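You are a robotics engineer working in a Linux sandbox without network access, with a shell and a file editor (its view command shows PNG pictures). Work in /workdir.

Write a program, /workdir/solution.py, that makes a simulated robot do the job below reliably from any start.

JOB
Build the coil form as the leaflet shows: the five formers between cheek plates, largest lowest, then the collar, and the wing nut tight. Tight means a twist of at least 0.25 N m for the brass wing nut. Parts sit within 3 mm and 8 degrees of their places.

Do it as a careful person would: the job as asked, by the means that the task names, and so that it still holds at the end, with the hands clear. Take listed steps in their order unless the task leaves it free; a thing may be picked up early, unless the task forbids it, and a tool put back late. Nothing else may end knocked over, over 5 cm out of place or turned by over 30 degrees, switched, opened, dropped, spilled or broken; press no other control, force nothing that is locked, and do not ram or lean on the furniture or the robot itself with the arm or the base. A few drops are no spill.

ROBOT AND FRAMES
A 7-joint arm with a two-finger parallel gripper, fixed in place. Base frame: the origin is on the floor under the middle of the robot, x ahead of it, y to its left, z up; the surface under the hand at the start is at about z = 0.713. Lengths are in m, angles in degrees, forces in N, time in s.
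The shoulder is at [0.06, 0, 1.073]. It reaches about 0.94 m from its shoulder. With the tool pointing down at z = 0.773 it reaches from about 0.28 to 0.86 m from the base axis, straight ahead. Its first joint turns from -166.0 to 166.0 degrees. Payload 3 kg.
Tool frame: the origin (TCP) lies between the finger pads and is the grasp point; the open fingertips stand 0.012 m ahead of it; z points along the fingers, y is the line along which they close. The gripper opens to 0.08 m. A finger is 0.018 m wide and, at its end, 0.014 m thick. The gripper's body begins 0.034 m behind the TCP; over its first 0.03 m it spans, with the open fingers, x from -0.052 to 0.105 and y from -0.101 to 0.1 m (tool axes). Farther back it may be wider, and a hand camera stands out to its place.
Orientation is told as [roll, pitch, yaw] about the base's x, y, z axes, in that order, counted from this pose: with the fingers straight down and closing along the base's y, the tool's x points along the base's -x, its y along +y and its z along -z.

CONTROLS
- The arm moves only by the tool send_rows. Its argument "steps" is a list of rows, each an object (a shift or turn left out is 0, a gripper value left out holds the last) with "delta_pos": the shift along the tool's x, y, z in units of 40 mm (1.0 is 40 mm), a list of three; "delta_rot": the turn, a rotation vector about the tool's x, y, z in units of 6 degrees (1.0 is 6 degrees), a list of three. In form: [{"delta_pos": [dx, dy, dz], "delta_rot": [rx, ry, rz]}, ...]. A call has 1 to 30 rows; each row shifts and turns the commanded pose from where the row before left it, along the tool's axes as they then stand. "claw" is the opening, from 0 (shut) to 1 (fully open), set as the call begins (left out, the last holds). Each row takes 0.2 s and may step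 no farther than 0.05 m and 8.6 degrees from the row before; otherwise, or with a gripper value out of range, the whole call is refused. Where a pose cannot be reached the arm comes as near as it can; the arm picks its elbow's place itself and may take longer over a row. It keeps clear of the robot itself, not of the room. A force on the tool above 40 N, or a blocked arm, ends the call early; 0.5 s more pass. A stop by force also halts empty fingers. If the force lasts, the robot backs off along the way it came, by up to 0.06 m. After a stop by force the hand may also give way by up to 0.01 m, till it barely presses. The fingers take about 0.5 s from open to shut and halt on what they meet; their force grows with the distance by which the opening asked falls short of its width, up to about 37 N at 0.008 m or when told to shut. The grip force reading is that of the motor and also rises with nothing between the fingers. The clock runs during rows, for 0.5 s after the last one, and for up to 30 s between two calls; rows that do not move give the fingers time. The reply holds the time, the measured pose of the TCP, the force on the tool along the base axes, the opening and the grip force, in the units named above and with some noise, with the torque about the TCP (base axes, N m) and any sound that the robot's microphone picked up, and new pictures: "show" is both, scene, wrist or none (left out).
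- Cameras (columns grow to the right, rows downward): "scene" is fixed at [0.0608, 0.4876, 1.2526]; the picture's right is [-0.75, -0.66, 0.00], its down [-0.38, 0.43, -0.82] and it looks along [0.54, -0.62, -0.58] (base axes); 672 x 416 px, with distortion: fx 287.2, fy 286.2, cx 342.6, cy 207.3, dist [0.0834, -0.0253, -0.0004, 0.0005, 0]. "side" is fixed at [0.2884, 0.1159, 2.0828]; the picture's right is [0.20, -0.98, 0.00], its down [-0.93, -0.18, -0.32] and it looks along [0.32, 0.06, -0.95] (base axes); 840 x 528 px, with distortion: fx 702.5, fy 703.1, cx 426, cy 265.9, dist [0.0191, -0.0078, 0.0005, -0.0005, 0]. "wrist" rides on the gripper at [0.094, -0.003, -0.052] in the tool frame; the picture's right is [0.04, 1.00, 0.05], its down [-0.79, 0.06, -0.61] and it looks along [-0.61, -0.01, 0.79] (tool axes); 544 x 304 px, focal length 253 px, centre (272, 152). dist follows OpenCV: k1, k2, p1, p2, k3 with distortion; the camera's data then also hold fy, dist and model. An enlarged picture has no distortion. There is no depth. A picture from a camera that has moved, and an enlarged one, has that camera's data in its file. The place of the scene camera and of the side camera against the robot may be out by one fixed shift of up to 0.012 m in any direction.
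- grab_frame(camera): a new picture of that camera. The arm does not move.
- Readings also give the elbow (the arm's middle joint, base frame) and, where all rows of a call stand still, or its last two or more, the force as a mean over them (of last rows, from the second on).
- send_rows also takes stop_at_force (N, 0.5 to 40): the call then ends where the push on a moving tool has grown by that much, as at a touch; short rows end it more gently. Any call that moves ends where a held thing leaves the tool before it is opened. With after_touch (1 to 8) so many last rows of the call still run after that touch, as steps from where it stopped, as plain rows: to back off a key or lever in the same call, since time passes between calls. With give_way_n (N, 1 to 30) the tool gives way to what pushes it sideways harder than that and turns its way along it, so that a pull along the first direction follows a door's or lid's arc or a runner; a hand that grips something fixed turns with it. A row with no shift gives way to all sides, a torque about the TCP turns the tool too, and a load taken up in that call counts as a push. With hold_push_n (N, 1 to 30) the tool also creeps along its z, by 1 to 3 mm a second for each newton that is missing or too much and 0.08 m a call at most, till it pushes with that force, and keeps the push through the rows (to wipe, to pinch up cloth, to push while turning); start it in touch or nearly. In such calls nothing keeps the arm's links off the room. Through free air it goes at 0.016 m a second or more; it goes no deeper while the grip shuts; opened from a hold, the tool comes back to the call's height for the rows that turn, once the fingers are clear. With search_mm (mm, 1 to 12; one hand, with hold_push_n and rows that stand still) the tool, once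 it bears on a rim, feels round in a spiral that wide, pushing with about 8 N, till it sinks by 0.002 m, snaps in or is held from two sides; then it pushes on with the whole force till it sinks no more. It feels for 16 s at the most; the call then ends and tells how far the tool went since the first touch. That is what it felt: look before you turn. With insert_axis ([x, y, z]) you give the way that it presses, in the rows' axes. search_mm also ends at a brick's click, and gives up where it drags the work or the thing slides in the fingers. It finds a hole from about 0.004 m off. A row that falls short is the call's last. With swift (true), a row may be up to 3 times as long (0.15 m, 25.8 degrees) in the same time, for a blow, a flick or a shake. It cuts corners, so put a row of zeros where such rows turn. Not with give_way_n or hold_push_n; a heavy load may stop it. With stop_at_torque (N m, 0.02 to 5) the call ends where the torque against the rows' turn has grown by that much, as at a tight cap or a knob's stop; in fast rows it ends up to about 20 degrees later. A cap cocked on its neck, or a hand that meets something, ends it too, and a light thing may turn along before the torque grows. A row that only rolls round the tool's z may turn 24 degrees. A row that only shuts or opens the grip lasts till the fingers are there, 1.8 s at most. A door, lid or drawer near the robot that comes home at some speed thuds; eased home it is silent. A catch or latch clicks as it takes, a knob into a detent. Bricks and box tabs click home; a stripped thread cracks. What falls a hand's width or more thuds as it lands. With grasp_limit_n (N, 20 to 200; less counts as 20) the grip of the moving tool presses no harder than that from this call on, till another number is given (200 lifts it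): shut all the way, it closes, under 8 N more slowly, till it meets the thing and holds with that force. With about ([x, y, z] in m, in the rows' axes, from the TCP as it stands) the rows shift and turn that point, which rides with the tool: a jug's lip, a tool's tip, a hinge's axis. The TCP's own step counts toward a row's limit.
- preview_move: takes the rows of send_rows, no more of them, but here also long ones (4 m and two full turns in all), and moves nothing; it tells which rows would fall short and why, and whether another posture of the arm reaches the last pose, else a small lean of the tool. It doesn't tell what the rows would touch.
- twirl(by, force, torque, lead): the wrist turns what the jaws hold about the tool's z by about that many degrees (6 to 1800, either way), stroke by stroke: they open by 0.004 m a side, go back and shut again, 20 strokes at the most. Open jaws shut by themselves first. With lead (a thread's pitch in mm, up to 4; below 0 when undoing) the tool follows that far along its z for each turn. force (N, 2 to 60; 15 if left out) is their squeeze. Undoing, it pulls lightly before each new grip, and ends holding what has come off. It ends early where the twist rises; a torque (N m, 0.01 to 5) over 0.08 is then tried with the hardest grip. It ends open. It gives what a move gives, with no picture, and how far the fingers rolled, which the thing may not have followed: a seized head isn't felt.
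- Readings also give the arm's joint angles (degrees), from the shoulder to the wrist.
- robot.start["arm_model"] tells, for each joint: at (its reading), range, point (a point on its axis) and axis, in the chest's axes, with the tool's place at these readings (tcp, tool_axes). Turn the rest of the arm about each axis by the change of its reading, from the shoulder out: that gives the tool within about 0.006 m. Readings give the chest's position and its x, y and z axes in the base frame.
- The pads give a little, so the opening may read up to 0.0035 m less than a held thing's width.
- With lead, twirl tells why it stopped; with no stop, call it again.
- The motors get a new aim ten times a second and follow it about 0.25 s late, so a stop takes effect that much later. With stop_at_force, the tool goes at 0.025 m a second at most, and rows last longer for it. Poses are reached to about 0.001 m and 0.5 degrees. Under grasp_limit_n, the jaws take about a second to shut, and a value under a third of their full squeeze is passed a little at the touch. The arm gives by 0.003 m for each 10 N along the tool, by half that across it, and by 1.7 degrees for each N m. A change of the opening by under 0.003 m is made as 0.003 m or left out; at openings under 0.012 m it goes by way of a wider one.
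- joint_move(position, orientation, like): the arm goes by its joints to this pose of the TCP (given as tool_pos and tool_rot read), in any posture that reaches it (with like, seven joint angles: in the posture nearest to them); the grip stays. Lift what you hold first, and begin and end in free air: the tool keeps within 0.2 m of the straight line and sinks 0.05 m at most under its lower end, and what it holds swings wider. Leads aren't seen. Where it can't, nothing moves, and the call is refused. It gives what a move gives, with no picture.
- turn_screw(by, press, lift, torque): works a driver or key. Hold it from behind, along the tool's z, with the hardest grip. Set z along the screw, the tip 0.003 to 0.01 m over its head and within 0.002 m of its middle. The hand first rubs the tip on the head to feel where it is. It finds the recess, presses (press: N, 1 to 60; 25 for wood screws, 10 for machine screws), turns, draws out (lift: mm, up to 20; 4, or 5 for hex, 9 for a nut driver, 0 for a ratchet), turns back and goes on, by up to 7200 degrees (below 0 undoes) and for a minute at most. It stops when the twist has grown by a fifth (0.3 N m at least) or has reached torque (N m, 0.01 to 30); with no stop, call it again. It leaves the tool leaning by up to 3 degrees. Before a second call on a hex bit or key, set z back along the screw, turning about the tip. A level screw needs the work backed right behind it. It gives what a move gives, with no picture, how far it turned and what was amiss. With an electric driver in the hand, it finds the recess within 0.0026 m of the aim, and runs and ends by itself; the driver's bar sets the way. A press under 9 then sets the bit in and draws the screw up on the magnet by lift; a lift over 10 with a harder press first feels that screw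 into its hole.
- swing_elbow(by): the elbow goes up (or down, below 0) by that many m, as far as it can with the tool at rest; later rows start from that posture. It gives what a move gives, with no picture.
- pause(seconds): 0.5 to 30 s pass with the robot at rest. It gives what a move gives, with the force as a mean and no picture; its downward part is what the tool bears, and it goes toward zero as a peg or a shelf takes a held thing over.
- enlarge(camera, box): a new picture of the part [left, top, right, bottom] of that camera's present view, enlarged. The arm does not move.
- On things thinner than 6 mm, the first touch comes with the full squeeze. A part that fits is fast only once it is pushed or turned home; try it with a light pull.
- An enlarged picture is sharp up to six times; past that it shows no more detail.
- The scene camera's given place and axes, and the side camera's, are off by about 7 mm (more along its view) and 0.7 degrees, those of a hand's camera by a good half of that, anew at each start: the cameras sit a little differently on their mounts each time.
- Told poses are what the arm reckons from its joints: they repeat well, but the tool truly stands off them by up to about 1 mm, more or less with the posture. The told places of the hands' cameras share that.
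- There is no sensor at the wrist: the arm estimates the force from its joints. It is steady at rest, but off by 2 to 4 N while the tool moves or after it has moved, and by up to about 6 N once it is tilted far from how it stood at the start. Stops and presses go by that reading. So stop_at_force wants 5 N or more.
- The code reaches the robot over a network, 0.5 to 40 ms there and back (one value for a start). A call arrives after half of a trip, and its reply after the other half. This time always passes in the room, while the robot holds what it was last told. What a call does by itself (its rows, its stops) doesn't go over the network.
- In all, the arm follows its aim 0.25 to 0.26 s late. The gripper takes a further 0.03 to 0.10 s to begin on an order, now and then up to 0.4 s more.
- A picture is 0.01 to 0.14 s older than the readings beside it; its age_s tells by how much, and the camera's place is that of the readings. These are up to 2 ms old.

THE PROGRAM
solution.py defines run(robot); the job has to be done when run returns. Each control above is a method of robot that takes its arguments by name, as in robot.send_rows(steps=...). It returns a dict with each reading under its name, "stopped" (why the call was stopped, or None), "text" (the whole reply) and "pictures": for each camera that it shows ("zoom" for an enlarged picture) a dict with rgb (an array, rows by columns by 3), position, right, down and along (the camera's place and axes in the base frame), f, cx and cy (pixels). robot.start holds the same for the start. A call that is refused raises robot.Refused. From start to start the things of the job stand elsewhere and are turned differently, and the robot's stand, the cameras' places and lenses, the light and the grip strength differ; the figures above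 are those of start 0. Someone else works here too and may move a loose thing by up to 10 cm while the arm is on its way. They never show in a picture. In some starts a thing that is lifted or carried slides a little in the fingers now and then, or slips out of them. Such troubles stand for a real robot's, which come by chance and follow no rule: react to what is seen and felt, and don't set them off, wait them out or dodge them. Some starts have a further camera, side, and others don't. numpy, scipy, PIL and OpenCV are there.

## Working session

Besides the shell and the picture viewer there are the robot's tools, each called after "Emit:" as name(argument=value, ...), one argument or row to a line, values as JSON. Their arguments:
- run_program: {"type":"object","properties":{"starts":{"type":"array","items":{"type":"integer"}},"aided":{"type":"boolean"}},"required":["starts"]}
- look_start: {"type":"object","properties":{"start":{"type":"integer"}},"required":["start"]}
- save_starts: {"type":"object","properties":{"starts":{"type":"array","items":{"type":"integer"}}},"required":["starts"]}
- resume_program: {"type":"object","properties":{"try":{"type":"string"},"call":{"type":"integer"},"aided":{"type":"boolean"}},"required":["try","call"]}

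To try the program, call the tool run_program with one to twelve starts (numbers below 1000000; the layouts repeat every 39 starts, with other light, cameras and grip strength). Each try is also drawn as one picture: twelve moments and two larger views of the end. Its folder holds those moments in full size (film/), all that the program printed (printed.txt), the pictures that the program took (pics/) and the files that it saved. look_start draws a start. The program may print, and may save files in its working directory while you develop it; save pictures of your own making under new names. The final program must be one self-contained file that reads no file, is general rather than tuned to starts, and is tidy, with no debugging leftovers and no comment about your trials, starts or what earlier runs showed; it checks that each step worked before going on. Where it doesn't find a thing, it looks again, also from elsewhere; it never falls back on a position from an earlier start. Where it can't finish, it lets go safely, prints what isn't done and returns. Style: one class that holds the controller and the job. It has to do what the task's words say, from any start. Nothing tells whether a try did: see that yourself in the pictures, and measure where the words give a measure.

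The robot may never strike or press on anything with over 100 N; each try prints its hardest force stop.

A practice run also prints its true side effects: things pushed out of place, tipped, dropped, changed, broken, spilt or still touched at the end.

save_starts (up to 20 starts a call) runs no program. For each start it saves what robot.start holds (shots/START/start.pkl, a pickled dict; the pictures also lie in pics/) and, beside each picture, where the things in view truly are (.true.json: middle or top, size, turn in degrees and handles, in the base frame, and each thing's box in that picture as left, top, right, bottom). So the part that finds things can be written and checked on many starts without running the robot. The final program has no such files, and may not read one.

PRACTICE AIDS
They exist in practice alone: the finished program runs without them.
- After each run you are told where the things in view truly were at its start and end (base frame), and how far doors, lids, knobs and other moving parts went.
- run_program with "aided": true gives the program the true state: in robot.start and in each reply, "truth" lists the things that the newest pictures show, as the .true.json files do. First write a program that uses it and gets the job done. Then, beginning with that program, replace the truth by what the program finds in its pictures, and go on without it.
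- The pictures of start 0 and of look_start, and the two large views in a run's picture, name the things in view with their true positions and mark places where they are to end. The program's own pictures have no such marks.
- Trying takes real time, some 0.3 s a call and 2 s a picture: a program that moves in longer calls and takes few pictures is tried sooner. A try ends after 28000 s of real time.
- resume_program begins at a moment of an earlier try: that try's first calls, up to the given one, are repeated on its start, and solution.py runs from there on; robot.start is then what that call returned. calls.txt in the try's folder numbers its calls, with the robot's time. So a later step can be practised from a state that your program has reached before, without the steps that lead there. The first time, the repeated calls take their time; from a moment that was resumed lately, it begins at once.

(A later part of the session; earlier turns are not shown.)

Emit:
run_program(
  starts=[3900,8231,12756,17752,23489,30317,39055,48144,58520,70222,81926,97533],
)

```text
start 3900: the program ran to its end; ended at 908 s after 624 calls; force stops 0; side effects: none; picture: runs/058_start3900/film.png
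truly, at the start (base frame, m): former arbor middle [0.701, 0.192, 0.785], turned -118.0 degrees; brown cheek plate middle [0.575, 0.512, 0.734], turned 96.0 degrees; red coil former middle [0.695, -0.09, 0.729], turned -95.0 degrees; brown cheek plate middle [0.618, 0.43, 0.734], turned -89.0 degrees; yellow coil former middle [0.8, -0.15, 0.729], turned -19.0 degrees; brown cheek plate middle [0.655, 0.358, 0.734], turned -75.0 degrees; green coil former middle [0.777, -0.026, 0.729], turned 25.0 degrees; brown cheek plate middle [0.706, 0.566, 0.734], turned -75.0 degrees; blue coil former middle [0.683, -0.153, 0.729], turned -36.0 degrees; brown cheek plate middle [0.741, 0.495, 0.734], turned -60.0 degrees; white coil former middle [0.685, -0.033, 0.729], turned 55.0 degrees; brown cheek plate middle [0.779, 0.414, 0.734], turned 118.0 degrees; clamp collar middle [0.578, -0.021, 0.728], turned 4.0 degrees; brass wing nut middle [0.578, -0.116, 0.733], turned 27.0 degrees; former board middle [0.708, -0.092, 0.718], turned -92.0 degrees
truly, at the end (base frame, m): former arbor middle [0.701, 0.192, 0.785], turned -118.0 degrees; brown cheek plate middle [0.701, 0.192, 0.763], turned -120.0 degrees; red coil former middle [0.701, 0.192, 0.754], turned -118.0 degrees; brown cheek plate middle [0.702, 0.192, 0.781], turned 62.0 degrees; yellow coil former middle [0.701, 0.192, 0.772], turned 62.0 degrees; brown cheek plate middle [0.701, 0.193, 0.8], turned -118.0 degrees; green coil former middle [0.702, 0.192, 0.791], turned -118.0 degrees; brown cheek plate middle [0.701, 0.192, 0.836], turned -119.0 degrees; blue coil former middle [0.702, 0.192, 0.809], turned 62.0 degrees; brown cheek plate middle [0.701, 0.193, 0.745], turned 62.0 degrees; white coil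 former middle [0.702, 0.192, 0.827], turned 62.0 degrees; brown cheek plate middle [0.701, 0.192, 0.818], turned -117.0 degrees; clamp collar middle [0.701, 0.192, 0.844], turned 64.0 degrees; brass wing nut middle [0.701, 0.192, 0.86], turned -28.0 degrees; cheek board middle [0.678, 0.463, 0.722], turned -65.0 degrees; former board middle [0.708, -0.092, 0.718], turned -92.0 degrees
Trying again: the cheek plate did not go over the post.
The coil form is built and the wing nut is tight.

start 8231: the program ran to its end; ended at 981 s after 682 calls; force stops 0; side effects: none; picture: runs/058_start8231/film.png
truly, at the start (base frame, m): former arbor middle [0.352, 0.357, 0.782], turned -48.0 degrees; brown cheek plate middle [0.084, 0.595, 0.731], turned -41.0 degrees; red coil former middle [0.673, 0.196, 0.727], turned 174.0 degrees; brown cheek plate middle [0.154, 0.532, 0.731], turned -74.0 degrees; yellow coil former middle [0.5, 0.193, 0.727], turned 130.0 degrees; brown cheek plate middle [0.215, 0.475, 0.731], turned 137.0 degrees; green coil former middle [0.572, 0.301, 0.727], turned 133.0 degrees; brown cheek plate middle [0.185, 0.693, 0.731], turned -37.0 degrees; blue coil former middle [0.535, 0.133, 0.727], turned 40.0 degrees; brown cheek plate middle [0.244, 0.632, 0.731], turned 139.0 degrees; white coil former middle [0.498, 0.262, 0.727], turned -29.0 degrees; brown cheek plate middle [0.305, 0.574, 0.731], turned -72.0 degrees; clamp collar middle [0.403, 0.226, 0.726], turned 154.0 degrees; brass wing nut middle [0.468, 0.126, 0.731], turned -95.0 degrees; cheek board middle [0.198, 0.586, 0.72], turned -43.0 degrees
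truly, at the end (base frame, m): former arbor middle [0.353, 0.357, 0.782], turned -48.0 degrees; brown cheek plate middle [0.353, 0.357, 0.76], turned -48.0 degrees; red coil former middle [0.352, 0.357, 0.751], turned -48.0 degrees; brown cheek plate middle [0.352, 0.357, 0.742], turned 132.0 degrees; yellow coil former middle [0.353, 0.357, 0.769], turned 132.0 degrees; brown cheek plate middle [0.353, 0.357, 0.778], turned 132.0 degrees; green coil former middle [0.353, 0.357, 0.787], turned 131.0 degrees; brown cheek plate middle [0.353, 0.357, 0.832], turned -48.0 degrees; blue coil former middle [0.353, 0.357, 0.805], turned 132.0 degrees; brown cheek plate middle [0.353, 0.357, 0.796], turned -48.0 degrees; white coil former middle [0.353, 0.357, 0.823], turned -48.0 degrees; brown cheek plate middle [0.353, 0.357, 0.814], turned 132.0 degrees; clamp collar middle [0.353, 0.356, 0.84], turned -164.0 degrees; brass wing nut middle [0.353, 0.357, 0.855], turned 150.0 degrees; former board middle [0.545, 0.209, 0.716], turned -63.0 degrees; cheek board middle [0.197, 0.588, 0.72], turned -43.0 degrees
Trying again: the yellow former is not where it was.
Trying again: the cheek plate slipped.
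Trying again: the cheek plate slipped.
The coil form is built and the wing nut is tight.

start 12756: the program ran to its end; ended at 987 s after 686 calls; force stops 0; side effects: none; picture: runs/058_start12756/film.png
truly, at the start (base frame, m): former arbor middle [0.564, 0.074, 0.788], turned 22.0 degrees; brown cheek plate middle [0.444, 0.389, 0.738], turned -98.0 degrees; red coil former middle [0.534, -0.21, 0.733], turned 103.0 degrees; brown cheek plate middle [0.442, 0.306, 0.738], turned -73.0 degrees; yellow coil former middle [0.639, -0.257, 0.733], turned 136.0 degrees; brown cheek plate middle [0.454, 0.214, 0.738], turned 102.0 degrees; green coil former middle [0.596, -0.082, 0.733], turned 101.0 degrees; brown cheek plate middle [0.582, 0.397, 0.738], turned 87.0 degrees; blue coil former middle [0.532, -0.272, 0.733], turned 81.0 degrees; brown cheek plate middle [0.587, 0.318, 0.738], turned 98.0 degrees; white coil former middle [0.489, -0.133, 0.733], turned -4.0 degrees; brown cheek plate middle [0.587, 0.228, 0.738], turned 87.0 degrees; clamp collar middle [0.411, -0.159, 0.732], turned -107.0 degrees; brass wing nut middle [0.432, -0.24, 0.737], turned -32.0 degrees; cheek board middle [0.517, 0.31, 0.726], turned -87.0 degrees; former board middle [0.544, -0.192, 0.722], turned -78.0 degrees
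truly, at the end (base frame, m): former arbor middle [0.564, 0.074, 0.788], turned 22.0 degrees; brown cheek plate middle [0.564, 0.073, 0.766], turned 22.0 degrees; red coil former middle [0.564, 0.074, 0.757], turned 22.0 degrees; brown cheek plate middle [0.564, 0.074, 0.783], turned -158.0 degrees; yellow coil former middle [0.564, 0.074, 0.775], turned -158.0 degrees; brown cheek plate middle [0.564, 0.074, 0.748], turned 22.0 degrees; green coil former middle [0.564, 0.073, 0.792], turned 21.0 degrees; brown cheek plate middle [0.564, 0.073, 0.801], turned -158.0 degrees; blue coil former middle [0.564, 0.073, 0.81], turned 22.0 degrees; brown cheek plate middle [0.564, 0.074, 0.819], turned 21.0 degrees; white coil former middle [0.564, 0.074, 0.828], turned 22.0 degrees; brown cheek plate middle [0.564, 0.073, 0.837], turned 22.0 degrees; clamp collar middle [0.564, 0.073, 0.844], turned 5.0 degrees; brass wing nut middle [0.564, 0.074, 0.86], turned 39.0 degrees; former board middle [0.544, -0.192, 0.722], turned -78.0 degrees; cheek board middle [0.517, 0.31, 0.726], turned -87.0 degrees
Trying again: the red former is not where it was.
The coil form is built and the wing nut is tight.

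start 17752: the program ran to its end; ended at 924 s after 625 calls; force stops 0; side effects: none; picture: runs/058_start17752/film.png
truly, at the start (base frame, m): former arbor middle [0.323, 0.533, 0.794], turned -13.0 degrees; brown cheek plate middle [0.001, 0.64, 0.74], turned 141.0 degrees; red coil former middle [0.615, 0.417, 0.736], turned -113.0 degrees; brown cheek plate middle [0.069, 0.592, 0.74], turned 130.0 degrees; yellow coil former middle [0.506, 0.34, 0.736], turned 73.0 degrees; brown cheek plate middle [0.139, 0.537, 0.74], turned 151.0 degrees; green coil former middle [0.484, 0.465, 0.736], turned 172.0 degrees; brown cheek plate middle [0.078, 0.745, 0.74], turned -62.0 degrees; blue coil former middle [0.566, 0.295, 0.736], turned -13.0 degrees; brown cheek plate middle [0.145, 0.698, 0.74], turned 125.0 degrees; white coil former middle [0.443, 0.389, 0.736], turned -164.0 degrees; brown cheek plate middle [0.216, 0.642, 0.74], turned 135.0 degrees; clamp collar middle [0.416, 0.314, 0.735], turned -128.0 degrees; brass wing nut middle [0.493, 0.264, 0.74], turned -50.0 degrees; cheek board middle [0.108, 0.646, 0.729], turned -37.0 degrees
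truly, at the end (base frame, m): former arbor middle [0.323, 0.533, 0.794], turned -13.0 degrees; brown cheek plate middle [0.323, 0.533, 0.752], turned 165.0 degrees; red coil former middle [0.323, 0.532, 0.762], turned -13.0 degrees; brown cheek plate middle [0.323, 0.532, 0.771], turned 167.0 degrees; yellow coil former middle [0.323, 0.532, 0.781], turned 167.0 degrees; brown cheek plate middle [0.323, 0.532, 0.79], turned 167.0 degrees; green coil former middle [0.323, 0.532, 0.799], turned 167.0 degrees; brown cheek plate middle [0.323, 0.533, 0.809], turned 167.0 degrees; blue coil former middle [0.323, 0.533, 0.818], turned -13.0 degrees; brown cheek plate middle [0.323, 0.532, 0.828], turned -13.0 degrees; white coil former middle [0.323, 0.533, 0.837], turned 167.0 degrees; brown cheek plate middle [0.323, 0.532, 0.846], turned -13.0 degrees; clamp collar middle [0.323, 0.533, 0.854], turned -89.0 degrees; brass wing nut middle [0.323, 0.533, 0.871], turned -91.0 degrees; former board middle [0.519, 0.369, 0.724], turned -30.0 degrees; cheek board middle [0.108, 0.646, 0.729], turned -37.0 degrees
The coil form is built and the wing nut is tight.

start 23489: the program ran to its end; ended at 1177 s after 895 calls; force stops 0; side effects: none; picture: runs/058_start23489/film.png
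truly, at the start (base frame, m): former arbor middle [0.498, 0.455, 0.793], turned 62.0 degrees; brown cheek plate middle [0.193, 0.631, 0.733], turned 156.0 degrees; red coil former middle [0.636, 0.273, 0.729], turned 126.0 degrees; brown cheek plate middle [0.268, 0.589, 0.733], turned -29.0 degrees; yellow coil former middle [0.769, 0.318, 0.729], turned -88.0 degrees; brown cheek plate middle [0.34, 0.548, 0.733], turned 155.0 degrees; green coil former middle [0.63, 0.377, 0.729], turned 97.0 degrees; brown cheek plate middle [0.261, 0.74, 0.733], turned 161.0 degrees; blue coil former middle [0.682, 0.201, 0.729], turned 40.0 degrees; brown cheek plate middle [0.332, 0.7, 0.733], turned 161.0 degrees; white coil former middle [0.574, 0.291, 0.729], turned 142.0 degrees; brown cheek plate middle [0.401, 0.661, 0.733], turned 164.0 degrees; clamp collar middle [0.564, 0.203, 0.727], turned 2.0 degrees; brass wing nut middle [0.631, 0.189, 0.733], turned -71.0 degrees; former board middle [0.659, 0.279, 0.717], turned -37.0 degrees
truly, at the end (base frame, m): former arbor middle [0.498, 0.455, 0.793], turned 62.0 degrees; brown cheek plate middle [0.498, 0.455, 0.748], turned 62.0 degrees; red coil former middle [0.497, 0.455, 0.758], turned 62.0 degrees; brown cheek plate middle [0.497, 0.455, 0.789], turned -118.0 degrees; yellow coil former middle [0.498, 0.455, 0.779], turned 61.0 degrees; brown cheek plate middle [0.498, 0.455, 0.768], turned 64.0 degrees; green coil former middle [0.498, 0.455, 0.799], turned 61.0 degrees; brown cheek plate middle [0.498, 0.455, 0.809], turned -119.0 degrees; blue coil former middle [0.497, 0.455, 0.819], turned 61.0 degrees; brown cheek plate middle [0.497, 0.455, 0.85], turned -119.0 degrees; white coil former middle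 [0.498, 0.455, 0.84], turned 62.0 degrees; brown cheek plate middle [0.498, 0.455, 0.829], turned -118.0 degrees; clamp collar middle [0.498, 0.455, 0.859], turned 93.0 degrees; brass wing nut middle [0.633, 0.19, 0.733], turned -71.0 degrees; former board middle [0.659, 0.279, 0.717], turned -37.0 degrees
Trying again: the wing nut is not seen in the fingers.
Trying again: the wing nut is not seen in the fingers.
Trying again: the wing nut is not seen in the fingers.
Trying again: the wing nut is not seen in the fingers.
Trying again: the wing nut is not seen in the fingers.
Trying again: the wing nut is not seen in the fingers.
Trying again: the wing nut is not seen in the fingers.
Trying again: the wing nut is not seen in the fingers.
Trying again: the wing nut is not seen in the fingers.
Trying again: the wing nut is not seen in the fingers.
Trying again: the wing nut is not seen in the fingers.
Trying again: the wing nut is not seen in the fingers.
Trying again: the wing nut is not seen in the fingers.
Trying again: the wing nut is not seen in the fingers.
Trying again: the wing nut is not seen in the fingers.
Trying again: the wing nut is not seen in the fingers.
Trying again: the wing nut is not seen in the fingers.
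Stopped, as the wing nut is not seen in the fingers. Not done: fit the wing nut, tighten the wing nut.

start 30317: the program ran to its end; ended at 999 s after 676 calls; force stops 0; side effects: none; picture: runs/058_start30317/film.png
truly, at the start (base frame, m): former arbor middle [0.373, 0.527, 0.792], turned 112.0 degrees; brown cheek plate middle [0.018, 0.469, 0.737], turned 25.0 degrees; red coil former middle [0.646, 0.458, 0.732], turned -40.0 degrees; brown cheek plate middle [0.106, 0.469, 0.737], turned -160.0 degrees; yellow coil former middle [0.698, 0.573, 0.732], turned 30.0 degrees; brown cheek plate middle [0.195, 0.475, 0.737], turned -2.0 degrees; green coil former middle [0.554, 0.588, 0.732], turned -4.0 degrees; brown cheek plate middle [0.007, 0.598, 0.737], turned -176.0 degrees; blue coil former middle [0.714, 0.442, 0.732], turned 145.0 degrees; brown cheek plate middle [0.095, 0.605, 0.737], turned 16.0 degrees; white coil former middle [0.55, 0.488, 0.732], turned 177.0 degrees; brown cheek plate middle [0.184, 0.609, 0.737], turned 16.0 degrees; clamp collar middle [0.567, 0.381, 0.73], turned -84.0 degrees; brass wing nut middle [0.675, 0.364, 0.736], turned 72.0 degrees; cheek board middle [0.102, 0.538, 0.725], turned 2.0 degrees; former board middle [0.632, 0.501, 0.72], turned -2.0 degrees
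truly, at the end (base frame, m): former arbor middle [0.373, 0.527, 0.792], turned 112.0 degrees; brown cheek plate middle [0.373, 0.527, 0.826], turned -66.0 degrees; red coil former middle [0.373, 0.527, 0.759], turned 112.0 degrees; brown cheek plate middle [0.373, 0.527, 0.845], turned 111.0 degrees; yellow coil former middle [0.374, 0.527, 0.778], turned 112.0 degrees; brown cheek plate middle [0.373, 0.527, 0.749], turned -68.0 degrees; green coil former middle [0.373, 0.527, 0.797], turned 112.0 degrees; brown cheek plate middle [0.374, 0.527, 0.788], turned 112.0 degrees; blue coil former middle [0.373, 0.527, 0.816], turned 112.0 degrees; brown cheek plate middle [0.373, 0.527, 0.768], turned -68.0 degrees; white coil former middle [0.373, 0.527, 0.836], turned 111.0 degrees; brown cheek plate middle [0.374, 0.527, 0.807], turned -68.0 degrees; clamp collar middle [0.374, 0.527, 0.853], turned -3.0 degrees; brass wing nut middle [0.373, 0.527, 0.87], turned -28.0 degrees; cheek board middle [0.102, 0.538, 0.725], turned 2.0 degrees; former board middle [0.632, 0.501, 0.72], turned -2.0 degrees
Trying again: the red former is not where it was.
The coil form is built and the wing nut is tight.

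start 39055: the program ran to its end; ended at 964 s after 616 calls; force stops 0; side effects: none; picture: runs/058_start39055/film.png
truly, at the start (base frame, m): former arbor middle [0.527, 0.56, 0.794], turned 143.0 degrees; brown cheek plate middle [0.181, 0.672, 0.739], turned 129.0 degrees; red coil former middle [0.781, 0.303, 0.734], turned -93.0 degrees; brown cheek plate middle [0.239, 0.609, 0.739], turned 136.0 degrees; yellow coil former middle [0.688, 0.345, 0.734], turned -112.0 degrees; brown cheek plate middle [0.304, 0.545, 0.739], turned -79.0 degrees; green coil former middle [0.773, 0.428, 0.734], turned 16.0 degrees; brown cheek plate middle [0.29, 0.775, 0.739], turned -51.0 degrees; blue coil former middle [0.674, 0.288, 0.734], turned 75.0 degrees; brown cheek plate middle [0.344, 0.71, 0.739], turned 133.0 degrees; white coil former middle [0.629, 0.394, 0.734], turned 94.0 degrees; brown cheek plate middle [0.409, 0.648, 0.739], turned -62.0 degrees; clamp collar middle [0.585, 0.35, 0.732], turned -168.0 degrees; brass wing nut middle [0.598, 0.278, 0.738], turned -94.0 degrees
truly, at the end (base frame, m): former arbor middle [0.527, 0.56, 0.794], turned 143.0 degrees; brown cheek plate middle [0.527, 0.56, 0.751], turned 143.0 degrees; red coil former middle [0.527, 0.559, 0.761], turned -37.0 degrees; brown cheek plate middle [0.527, 0.56, 0.809], turned -37.0 degrees; yellow coil former middle [0.527, 0.56, 0.78], turned -38.0 degrees; brown cheek plate middle [0.528, 0.56, 0.848], turned -38.0 degrees; green coil former middle [0.527, 0.56, 0.799], turned -37.0 degrees; brown cheek plate middle [0.527, 0.56, 0.771], turned -37.0 degrees; blue coil former middle [0.527, 0.56, 0.819], turned 143.0 degrees; brown cheek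 plate middle [0.527, 0.56, 0.828], turned -35.0 degrees; white coil former middle [0.527, 0.56, 0.838], turned -38.0 degrees; brown cheek plate middle [0.527, 0.56, 0.79], turned -38.0 degrees; clamp collar middle [0.528, 0.56, 0.856], turned -58.0 degrees; brass wing nut middle [0.527, 0.56, 0.873], turned 179.0 degrees; cheek board middle [0.295, 0.66, 0.727], turned -45.0 degrees; former board middle [0.707, 0.352, 0.722], turned -70.0 degrees
Trying again: the green former is not where it was.
The coil form is built and the wing nut is tight.

start 48144: the program ran to its end; ended at 958 s after 678 calls; force stops 0; side effects: none; picture: runs/058_start48144/film.png
truly, at the start (base frame, m): former arbor middle [0.627, 0.019, 0.777], turned -79.0 degrees; brown cheek plate middle [0.451, 0.408, 0.725], turned -78.0 degrees; red coil former middle [0.733, -0.24, 0.72], turned -62.0 degrees; brown cheek plate middle [0.452, 0.329, 0.725], turned 93.0 degrees; yellow coil former middle [0.618, -0.204, 0.72], turned 105.0 degrees; brown cheek plate middle [0.447, 0.242, 0.725], turned -80.0 degrees; green coil former middle [0.705, -0.146, 0.72], turned 91.0 degrees; brown cheek plate middle [0.576, 0.409, 0.725], turned -78.0 degrees; blue coil former middle [0.588, -0.277, 0.72], turned 10.0 degrees; brown cheek plate middle [0.582, 0.325, 0.725], turned 90.0 degrees; white coil former middle [0.584, -0.103, 0.72], turned 90.0 degrees; brown cheek plate middle [0.578, 0.246, 0.725], turned -82.0 degrees; clamp collar middle [0.5, -0.159, 0.719], turned -80.0 degrees; brass wing nut middle [0.511, -0.218, 0.724], turned -129.0 degrees; cheek board middle [0.515, 0.329, 0.713], turned -89.0 degrees
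truly, at the end (base frame, m): former arbor middle [0.627, 0.019, 0.777], turned -79.0 degrees; brown cheek plate middle [0.627, 0.019, 0.736], turned -79.0 degrees; red coil former middle [0.627, 0.019, 0.745], turned 101.0 degrees; brown cheek plate middle [0.627, 0.019, 0.773], turned 101.0 degrees; yellow coil former middle [0.627, 0.019, 0.764], turned 102.0 degrees; brown cheek plate middle [0.627, 0.019, 0.791], turned -79.0 degrees; green coil former middle [0.627, 0.018, 0.782], turned 101.0 degrees; brown cheek plate middle [0.627, 0.019, 0.754], turned -78.0 degrees; blue coil former middle [0.627, 0.019, 0.801], turned 101.0 degrees; brown cheek plate middle [0.627, 0.019, 0.828], turned 100.0 degrees; white coil former middle [0.627, 0.019, 0.819], turned 100.0 degrees; brown cheek plate middle [0.627, 0.019, 0.81], turned -79.0 degrees; clamp collar middle [0.627, 0.019, 0.836], turned -40.0 degrees; brass wing nut middle [0.627, 0.019, 0.852], turned -168.0 degrees; former board middle [0.63, -0.2, 0.709], turned -87.0 degrees; coil form leaflet middle [0.912, 0.028, 0.828], turned -84.0 degrees
Trying again: the red former is not where it was.
Trying again: the red former did not go over the post.
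Trying again: the blue former slipped.
The coil form is built and the wing nut is tight.

start 58520: the program ran to its end; ended at 935 s after 621 calls; force stops 0; side effects: none; picture: runs/058_start58520/film.png
truly, at the start (base frame, m): former arbor middle [0.344, 0.478, 0.787], turned 107.0 degrees; brown cheek plate middle [-0.024, 0.712, 0.737], turned -19.0 degrees; red coil former middle [0.653, 0.363, 0.733], turned 10.0 degrees; brown cheek plate middle [0.04, 0.652, 0.737], turned 142.0 degrees; yellow coil former middle [0.534, 0.352, 0.733], turned -80.0 degrees; brown cheek plate middle [0.102, 0.592, 0.737], turned -78.0 degrees; green coil former middle [0.594, 0.48, 0.733], turned 138.0 degrees; brown cheek plate middle [0.073, 0.818, 0.737], turned 156.0 degrees; blue coil former middle [0.555, 0.291, 0.733], turned -158.0 degrees; brown cheek plate middle [0.14, 0.751, 0.737], turned -69.0 degrees; white coil former middle [0.495, 0.416, 0.733], turned -150.0 degrees; brown cheek plate middle [0.203, 0.686, 0.737], turned 144.0 degrees; clamp collar middle [0.425, 0.334, 0.732], turned 55.0 degrees; brass wing nut middle [0.479, 0.264, 0.737], turned -90.0 degrees; former board middle [0.55, 0.372, 0.722], turned -56.0 degrees
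truly, at the end (base frame, m): former arbor middle [0.344, 0.478, 0.787], turned 107.0 degrees; brown cheek plate middle [0.344, 0.478, 0.783], turned 107.0 degrees; red coil former middle [0.344, 0.479, 0.756], turned 107.0 degrees; brown cheek plate middle [0.344, 0.478, 0.765], turned 106.0 degrees; yellow coil former middle [0.344, 0.478, 0.774], turned 106.0 degrees; brown cheek plate middle [0.344, 0.479, 0.748], turned -73.0 degrees; green coil former middle [0.344, 0.479, 0.791], turned -73.0 degrees; brown cheek plate middle [0.344, 0.478, 0.818], turned -74.0 degrees; blue coil former middle [0.344, 0.478, 0.809], turned -73.0 degrees; brown cheek plate middle [0.344, 0.478, 0.8], turned 107.0 degrees; white coil former middle [0.344, 0.479, 0.826], turned -73.0 degrees; brown cheek plate middle [0.344, 0.479, 0.835], turned -73.0 degrees; clamp collar middle [0.344, 0.478, 0.842], turned 71.0 degrees; brass wing nut middle [0.344, 0.478, 0.858], turned -114.0 degrees; former board middle [0.55, 0.372, 0.722], turned -56.0 degrees; cheek board middle [0.087, 0.698, 0.726], turned -45.0 degrees
The coil form is built and the wing nut is tight.

start 70222: the program ran to its end; ended at 1031 s after 694 calls; force stops 1, the hardest at 40 N; side effects: none; picture: runs/058_start70222/film.png
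truly, at the start (base frame, m): former arbor middle [0.36, 0.513, 0.781], turned 78.0 degrees; brown cheek plate middle [0.017, 0.759, 0.725], turned 80.0 degrees; red coil former middle [0.648, 0.394, 0.72], turned -63.0 degrees; brown cheek plate middle [0.06, 0.677, 0.725], turned -74.0 degrees; yellow coil former middle [0.539, 0.381, 0.72], turned -62.0 degrees; brown cheek plate middle [0.091, 0.596, 0.725], turned -54.0 degrees; green coil former middle [0.525, 0.481, 0.72], turned 1.0 degrees; brown cheek plate middle [0.155, 0.826, 0.725], turned 107.0 degrees; blue coil former middle [0.564, 0.282, 0.72], turned 71.0 degrees; brown cheek plate middle [0.192, 0.733, 0.725], turned 117.0 degrees; white coil former middle [0.485, 0.406, 0.72], turned -58.0 degrees; brown cheek plate middle [0.22, 0.656, 0.725], turned -65.0 degrees; clamp collar middle [0.421, 0.33, 0.719], turned 148.0 degrees; brass wing nut middle [0.523, 0.248, 0.724], turned 96.0 degrees; cheek board middle [0.123, 0.709, 0.713], turned -66.0 degrees; former board middle [0.55, 0.363, 0.709], turned -41.0 degrees
truly, at the end (base frame, m): former arbor middle [0.36, 0.513, 0.781], turned 78.0 degrees; brown cheek plate middle [0.36, 0.512, 0.757], turned 78.0 degrees; red coil former middle [0.36, 0.513, 0.747], turned 78.0 degrees; brown cheek plate middle [0.36, 0.512, 0.738], turned 78.0 degrees; yellow coil former middle [0.36, 0.512, 0.767], turned -102.0 degrees; brown cheek plate middle [0.36, 0.513, 0.777], turned -102.0 degrees; green coil former middle [0.36, 0.512, 0.786], turned 78.0 degrees; brown cheek plate middle [0.36, 0.512, 0.835], turned -104.0 degrees; blue coil former middle [0.36, 0.513, 0.806], turned 78.0 degrees; brown cheek plate middle [0.36, 0.513, 0.816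], turned -103.0 degrees; white coil former middle [0.36, 0.512, 0.825], turned -103.0 degrees; brown cheek plate middle [0.36, 0.512, 0.796], turned 78.0 degrees; clamp collar middle [0.36, 0.512, 0.843], turned 163.0 degrees; brass wing nut middle [0.36, 0.513, 0.86], turned -131.0 degrees; former board middle [0.55, 0.363, 0.709], turned -41.0 degrees; coil form leaflet middle [0.599, 0.711, 0.828], turned -44.0 degrees
The coil form is built and the wing nut is tight.

start 81926: the program ran to its end; ended at 1037 s after 707 calls; force stops 0; side effects: none; picture: runs/058_start81926/film.png
truly, at the start (base frame, m): former arbor middle [0.488, 0.456, 0.784], turned 28.0 degrees; brown cheek plate middle [0.098, 0.328, 0.725], turned -13.0 degrees; red coil former middle [0.709, 0.339, 0.722], turned 11.0 degrees; brown cheek plate middle [0.184, 0.326, 0.725], turned 10.0 degrees; yellow coil former middle [0.792, 0.444, 0.722], turned 29.0 degrees; brown cheek plate middle [0.264, 0.326, 0.725], turned 177.0 degrees; green coil former middle [0.666, 0.47, 0.722], turned -164.0 degrees; brown cheek plate middle [0.101, 0.47, 0.725], turned 175.0 degrees; blue coil former middle [0.778, 0.283, 0.722], turned 176.0 degrees; brown cheek plate middle [0.192, 0.463, 0.725], turned 165.0 degrees; white coil former middle [0.638, 0.354, 0.722], turned 128.0 degrees; brown cheek plate middle [0.271, 0.456, 0.725], turned -19.0 degrees; clamp collar middle [0.655, 0.256, 0.721], turned 68.0 degrees; brass wing nut middle [0.717, 0.239, 0.726], turned 98.0 degrees; cheek board middle [0.185, 0.395, 0.714], turned -3.0 degrees
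truly, at the end (base frame, m): former arbor middle [0.488, 0.456, 0.784], turned 28.0 degrees; brown cheek plate middle [0.488, 0.456, 0.82], turned 26.0 degrees; red coil former middle [0.488, 0.456, 0.75], turned -155.0 degrees; brown cheek plate middle [0.488, 0.456, 0.84], turned 25.0 degrees; yellow coil former middle [0.488, 0.456, 0.77], turned -153.0 degrees; brown cheek plate middle [0.488, 0.456, 0.76], turned -153.0 degrees; green coil former middle [0.488, 0.457, 0.79], turned 27.0 degrees; brown cheek plate middle [0.488, 0.457, 0.74], turned -151.0 degrees; blue coil former middle [0.488, 0.457, 0.81], turned 27.0 degrees; brown cheek plate middle [0.488, 0.456, 0.8], turned -153.0 degrees; white coil former middle [0.488, 0.457, 0.83], turned -154.0 degrees; brown cheek plate middle [0.488, 0.457, 0.78], turned 27.0 degrees; clamp collar middle [0.488, 0.456, 0.848], turned 153.0 degrees; brass wing nut middle [0.488, 0.456, 0.866], turned -90.0 degrees; coil form leaflet middle [0.581, 0.718, 0.832], turned -8.0 degrees; former board middle [0.714, 0.359, 0.71], turned -13.0 degrees
Trying again: the cheek plate slipped.
Trying again: the white former slipped.
Trying again: the white former slipped.
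The coil form is built and the wing nut is tight.

start 97533: the program ran to its end; ended at 1064 s after 724 calls; force stops 1, the hardest at 40 N; side effects: none; picture: runs/058_start97533/film.png
truly, at the start (base frame, m): former arbor middle [0.507, 0.407, 0.796], turned -92.0 degrees; brown cheek plate middle [0.408, 0.733, 0.738], turned -101.0 degrees; red coil former middle [0.512, 0.137, 0.735], turned -49.0 degrees; brown cheek plate middle [0.384, 0.646, 0.738], turned 104.0 degrees; yellow coil former middle [0.611, 0.061, 0.735], turned 15.0 degrees; brown cheek plate middle [0.375, 0.552, 0.738], turned 87.0 degrees; green coil former middle [0.605, 0.24, 0.735], turned 114.0 degrees; brown cheek plate middle [0.534, 0.706, 0.738], turned -104.0 degrees; blue coil former middle [0.509, 0.026, 0.735], turned 128.0 degrees; brown cheek plate middle [0.517, 0.624, 0.738], turned -94.0 degrees; white coil former middle [0.458, 0.217, 0.735], turned -85.0 degrees; brown cheek plate middle [0.5, 0.529, 0.738], turned -111.0 degrees; clamp collar middle [0.393, 0.173, 0.733], turned 1.0 degrees; brass wing nut middle [0.411, 0.087, 0.739], turned -107.0 degrees; former board middle [0.53, 0.13, 0.723], turned -80.0 degrees
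truly, at the end (base frame, m): former arbor middle [0.507, 0.408, 0.796], turned -91.0 degrees; brown cheek plate middle [0.507, 0.407, 0.83], turned 88.0 degrees; red coil former middle [0.507, 0.408, 0.762], turned -92.0 degrees; brown cheek plate middle [0.507, 0.408, 0.752], turned -92.0 degrees; yellow coil former middle [0.507, 0.407, 0.782], turned 87.0 degrees; brown cheek plate middle [0.507, 0.408, 0.791], turned -92.0 degrees; green coil former middle [0.507, 0.407, 0.801], turned 88.0 degrees; brown cheek plate middle [0.507, 0.407, 0.85], turned -93.0 degrees; blue coil former middle [0.507, 0.407, 0.821], turned 87.0 degrees; brown cheek plate middle [0.507, 0.407, 0.811], turned 88.0 degrees; white coil former middle [0.507, 0.407, 0.84], turned -92.0 degrees; brown cheek plate middle [0.507, 0.408, 0.772], turned 88.0 degrees; clamp collar middle [0.507, 0.408, 0.858], turned 57.0 degrees; brass wing nut middle [0.507, 0.408, 0.875], turned 114.0 degrees; cheek board middle [0.455, 0.631, 0.727], turned -100.0 degrees; former board middle [0.53, 0.131, 0.723], turned -80.0 degrees
Trying again: the blue former slipped.
The coil form is built and the wing nut is tight.
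```

```bash
cd /workdir && ls runs/058_start23489/ runs/058_start23489/pics | head -150 && cat runs/058_start23489/printed.txt | head -50
```

```text
runs/058_start23489/:
calls.txt
film
film.png
pics
printed.txt
solution.py

runs/058_start23489/pics:
000_scene.json
000_scene.png
000_side.json
000_side.png
000_wrist.json
000_wrist.png
002_wrist.json
002_wrist.png
003_zoom.json
003_zoom.png
006_wrist.json
006_wrist.png
007_zoom.json
007_zoom.png
008_zoom.json
008_zoom.png
009_zoom.json
009_zoom.png
011_wrist.json
011_wrist.png
012_zoom.json
012_zoom.png
013_zoom.json
013_zoom.png
014_zoom.json
014_zoom.png
016_wrist.json
016_wrist.png
017_zoom.json
017_zoom.png
019_zoom.json
019_zoom.png
020_zoom.json
020_zoom.png
022_wrist.json
022_wrist.png
023_zoom.json
023_zoom.png
024_zoom.json
024_zoom.png
025_zoom.json
025_zoom.png
028_wrist.json
028_wrist.png
029_zoom.json
029_zoom.png
030_zoom.json
030_zoom.png
031_zoom.json
031_zoom.png
033_wrist.json
033_wrist.png
034_zoom.json
034_zoom.png
035_zoom.json
035_zoom.png
036_zoom.json
036_zoom.png
039_wrist.json
039_wrist.png
040_zoom.json
040_zoom.png
041_zoom.json
041_zoom.png
042_zoom.json
042_zoom.png
044_wrist.json
044_wrist.png
045_zoom.json
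045_zoom.png
046_zoom.json
046_zoom.png
047_zoom.json
047_zoom.png
050_wrist.json
050_wrist.png
051_zoom.json
051_zoom.png
052_zoom.json
052_zoom.png
053_zoom.json
053_zoom.png
055_wrist.json
055_wrist.png
056_zoom.json
056_zoom.png
057_zoom.json
057_zoom.png
058_zoom.json
058_zoom.png
061_wrist.json
061_wrist.png
062_zoom.json
062_zoom.png
063_zoom.json
063_zoom.png
064_zoom.json
064_zoom.png
068_wrist.json
068_wrist.png
069_zoom.json
069_zoom.png
070_zoom.json
070_zoom.png
071_zoom.json
071_zoom.png
074_wrist.json
074_wrist.png
075_zoom.json
075_zoom.png
076_zoom.json
076_zoom.png
077_zoom.json
077_zoom.png
078_zoom.json
078_zoom.png
079_zoom.json
079_zoom.png
080_zoom.json
080_zoom.png
082_wrist.json
082_wrist.png
083_zoom.json
083_zoom.png
086_zoom.json
086_zoom.png
090_zoom.json
090_zoom.png
102_zoom.json
102_zoom.png
103_zoom.json
103_zoom.png
106_zoom.json
106_zoom.png
107_zoom.json
107_zoom.png
109_zoom.json
109_zoom.png
114_zoom.json
114_zoom.png
119_zoom.json
Trying again: the wing nut is not seen in the fingers.
Trying again: the wing nut is not seen in the fingers.
Trying again: the wing nut is not seen in the fingers.
Trying again: the wing nut is not seen in the fingers.
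Trying again: the wing nut is not seen in the fingers.
Trying again: the wing nut is not seen in the fingers.
Trying again: the wing nut is not seen in the fingers.
Trying again: the wing nut is not seen in the fingers.
Trying again: the wing nut is not seen in the fingers.
Trying again: the wing nut is not seen in the fingers.
Trying again: the wing nut is not seen in the fingers.
Trying again: the wing nut is not seen in the fingers.
Trying again: the wing nut is not seen in the fingers.
Trying again: the wing nut is not seen in the fingers.
Trying again: the wing nut is not seen in the fingers.
Trying again: the wing nut is not seen in the fingers.
Trying again: the wing nut is not seen in the fingers.
Stopped, as the wing nut is not seen in the fingers. Not done: fit the wing nut, tighten the wing nut.
```

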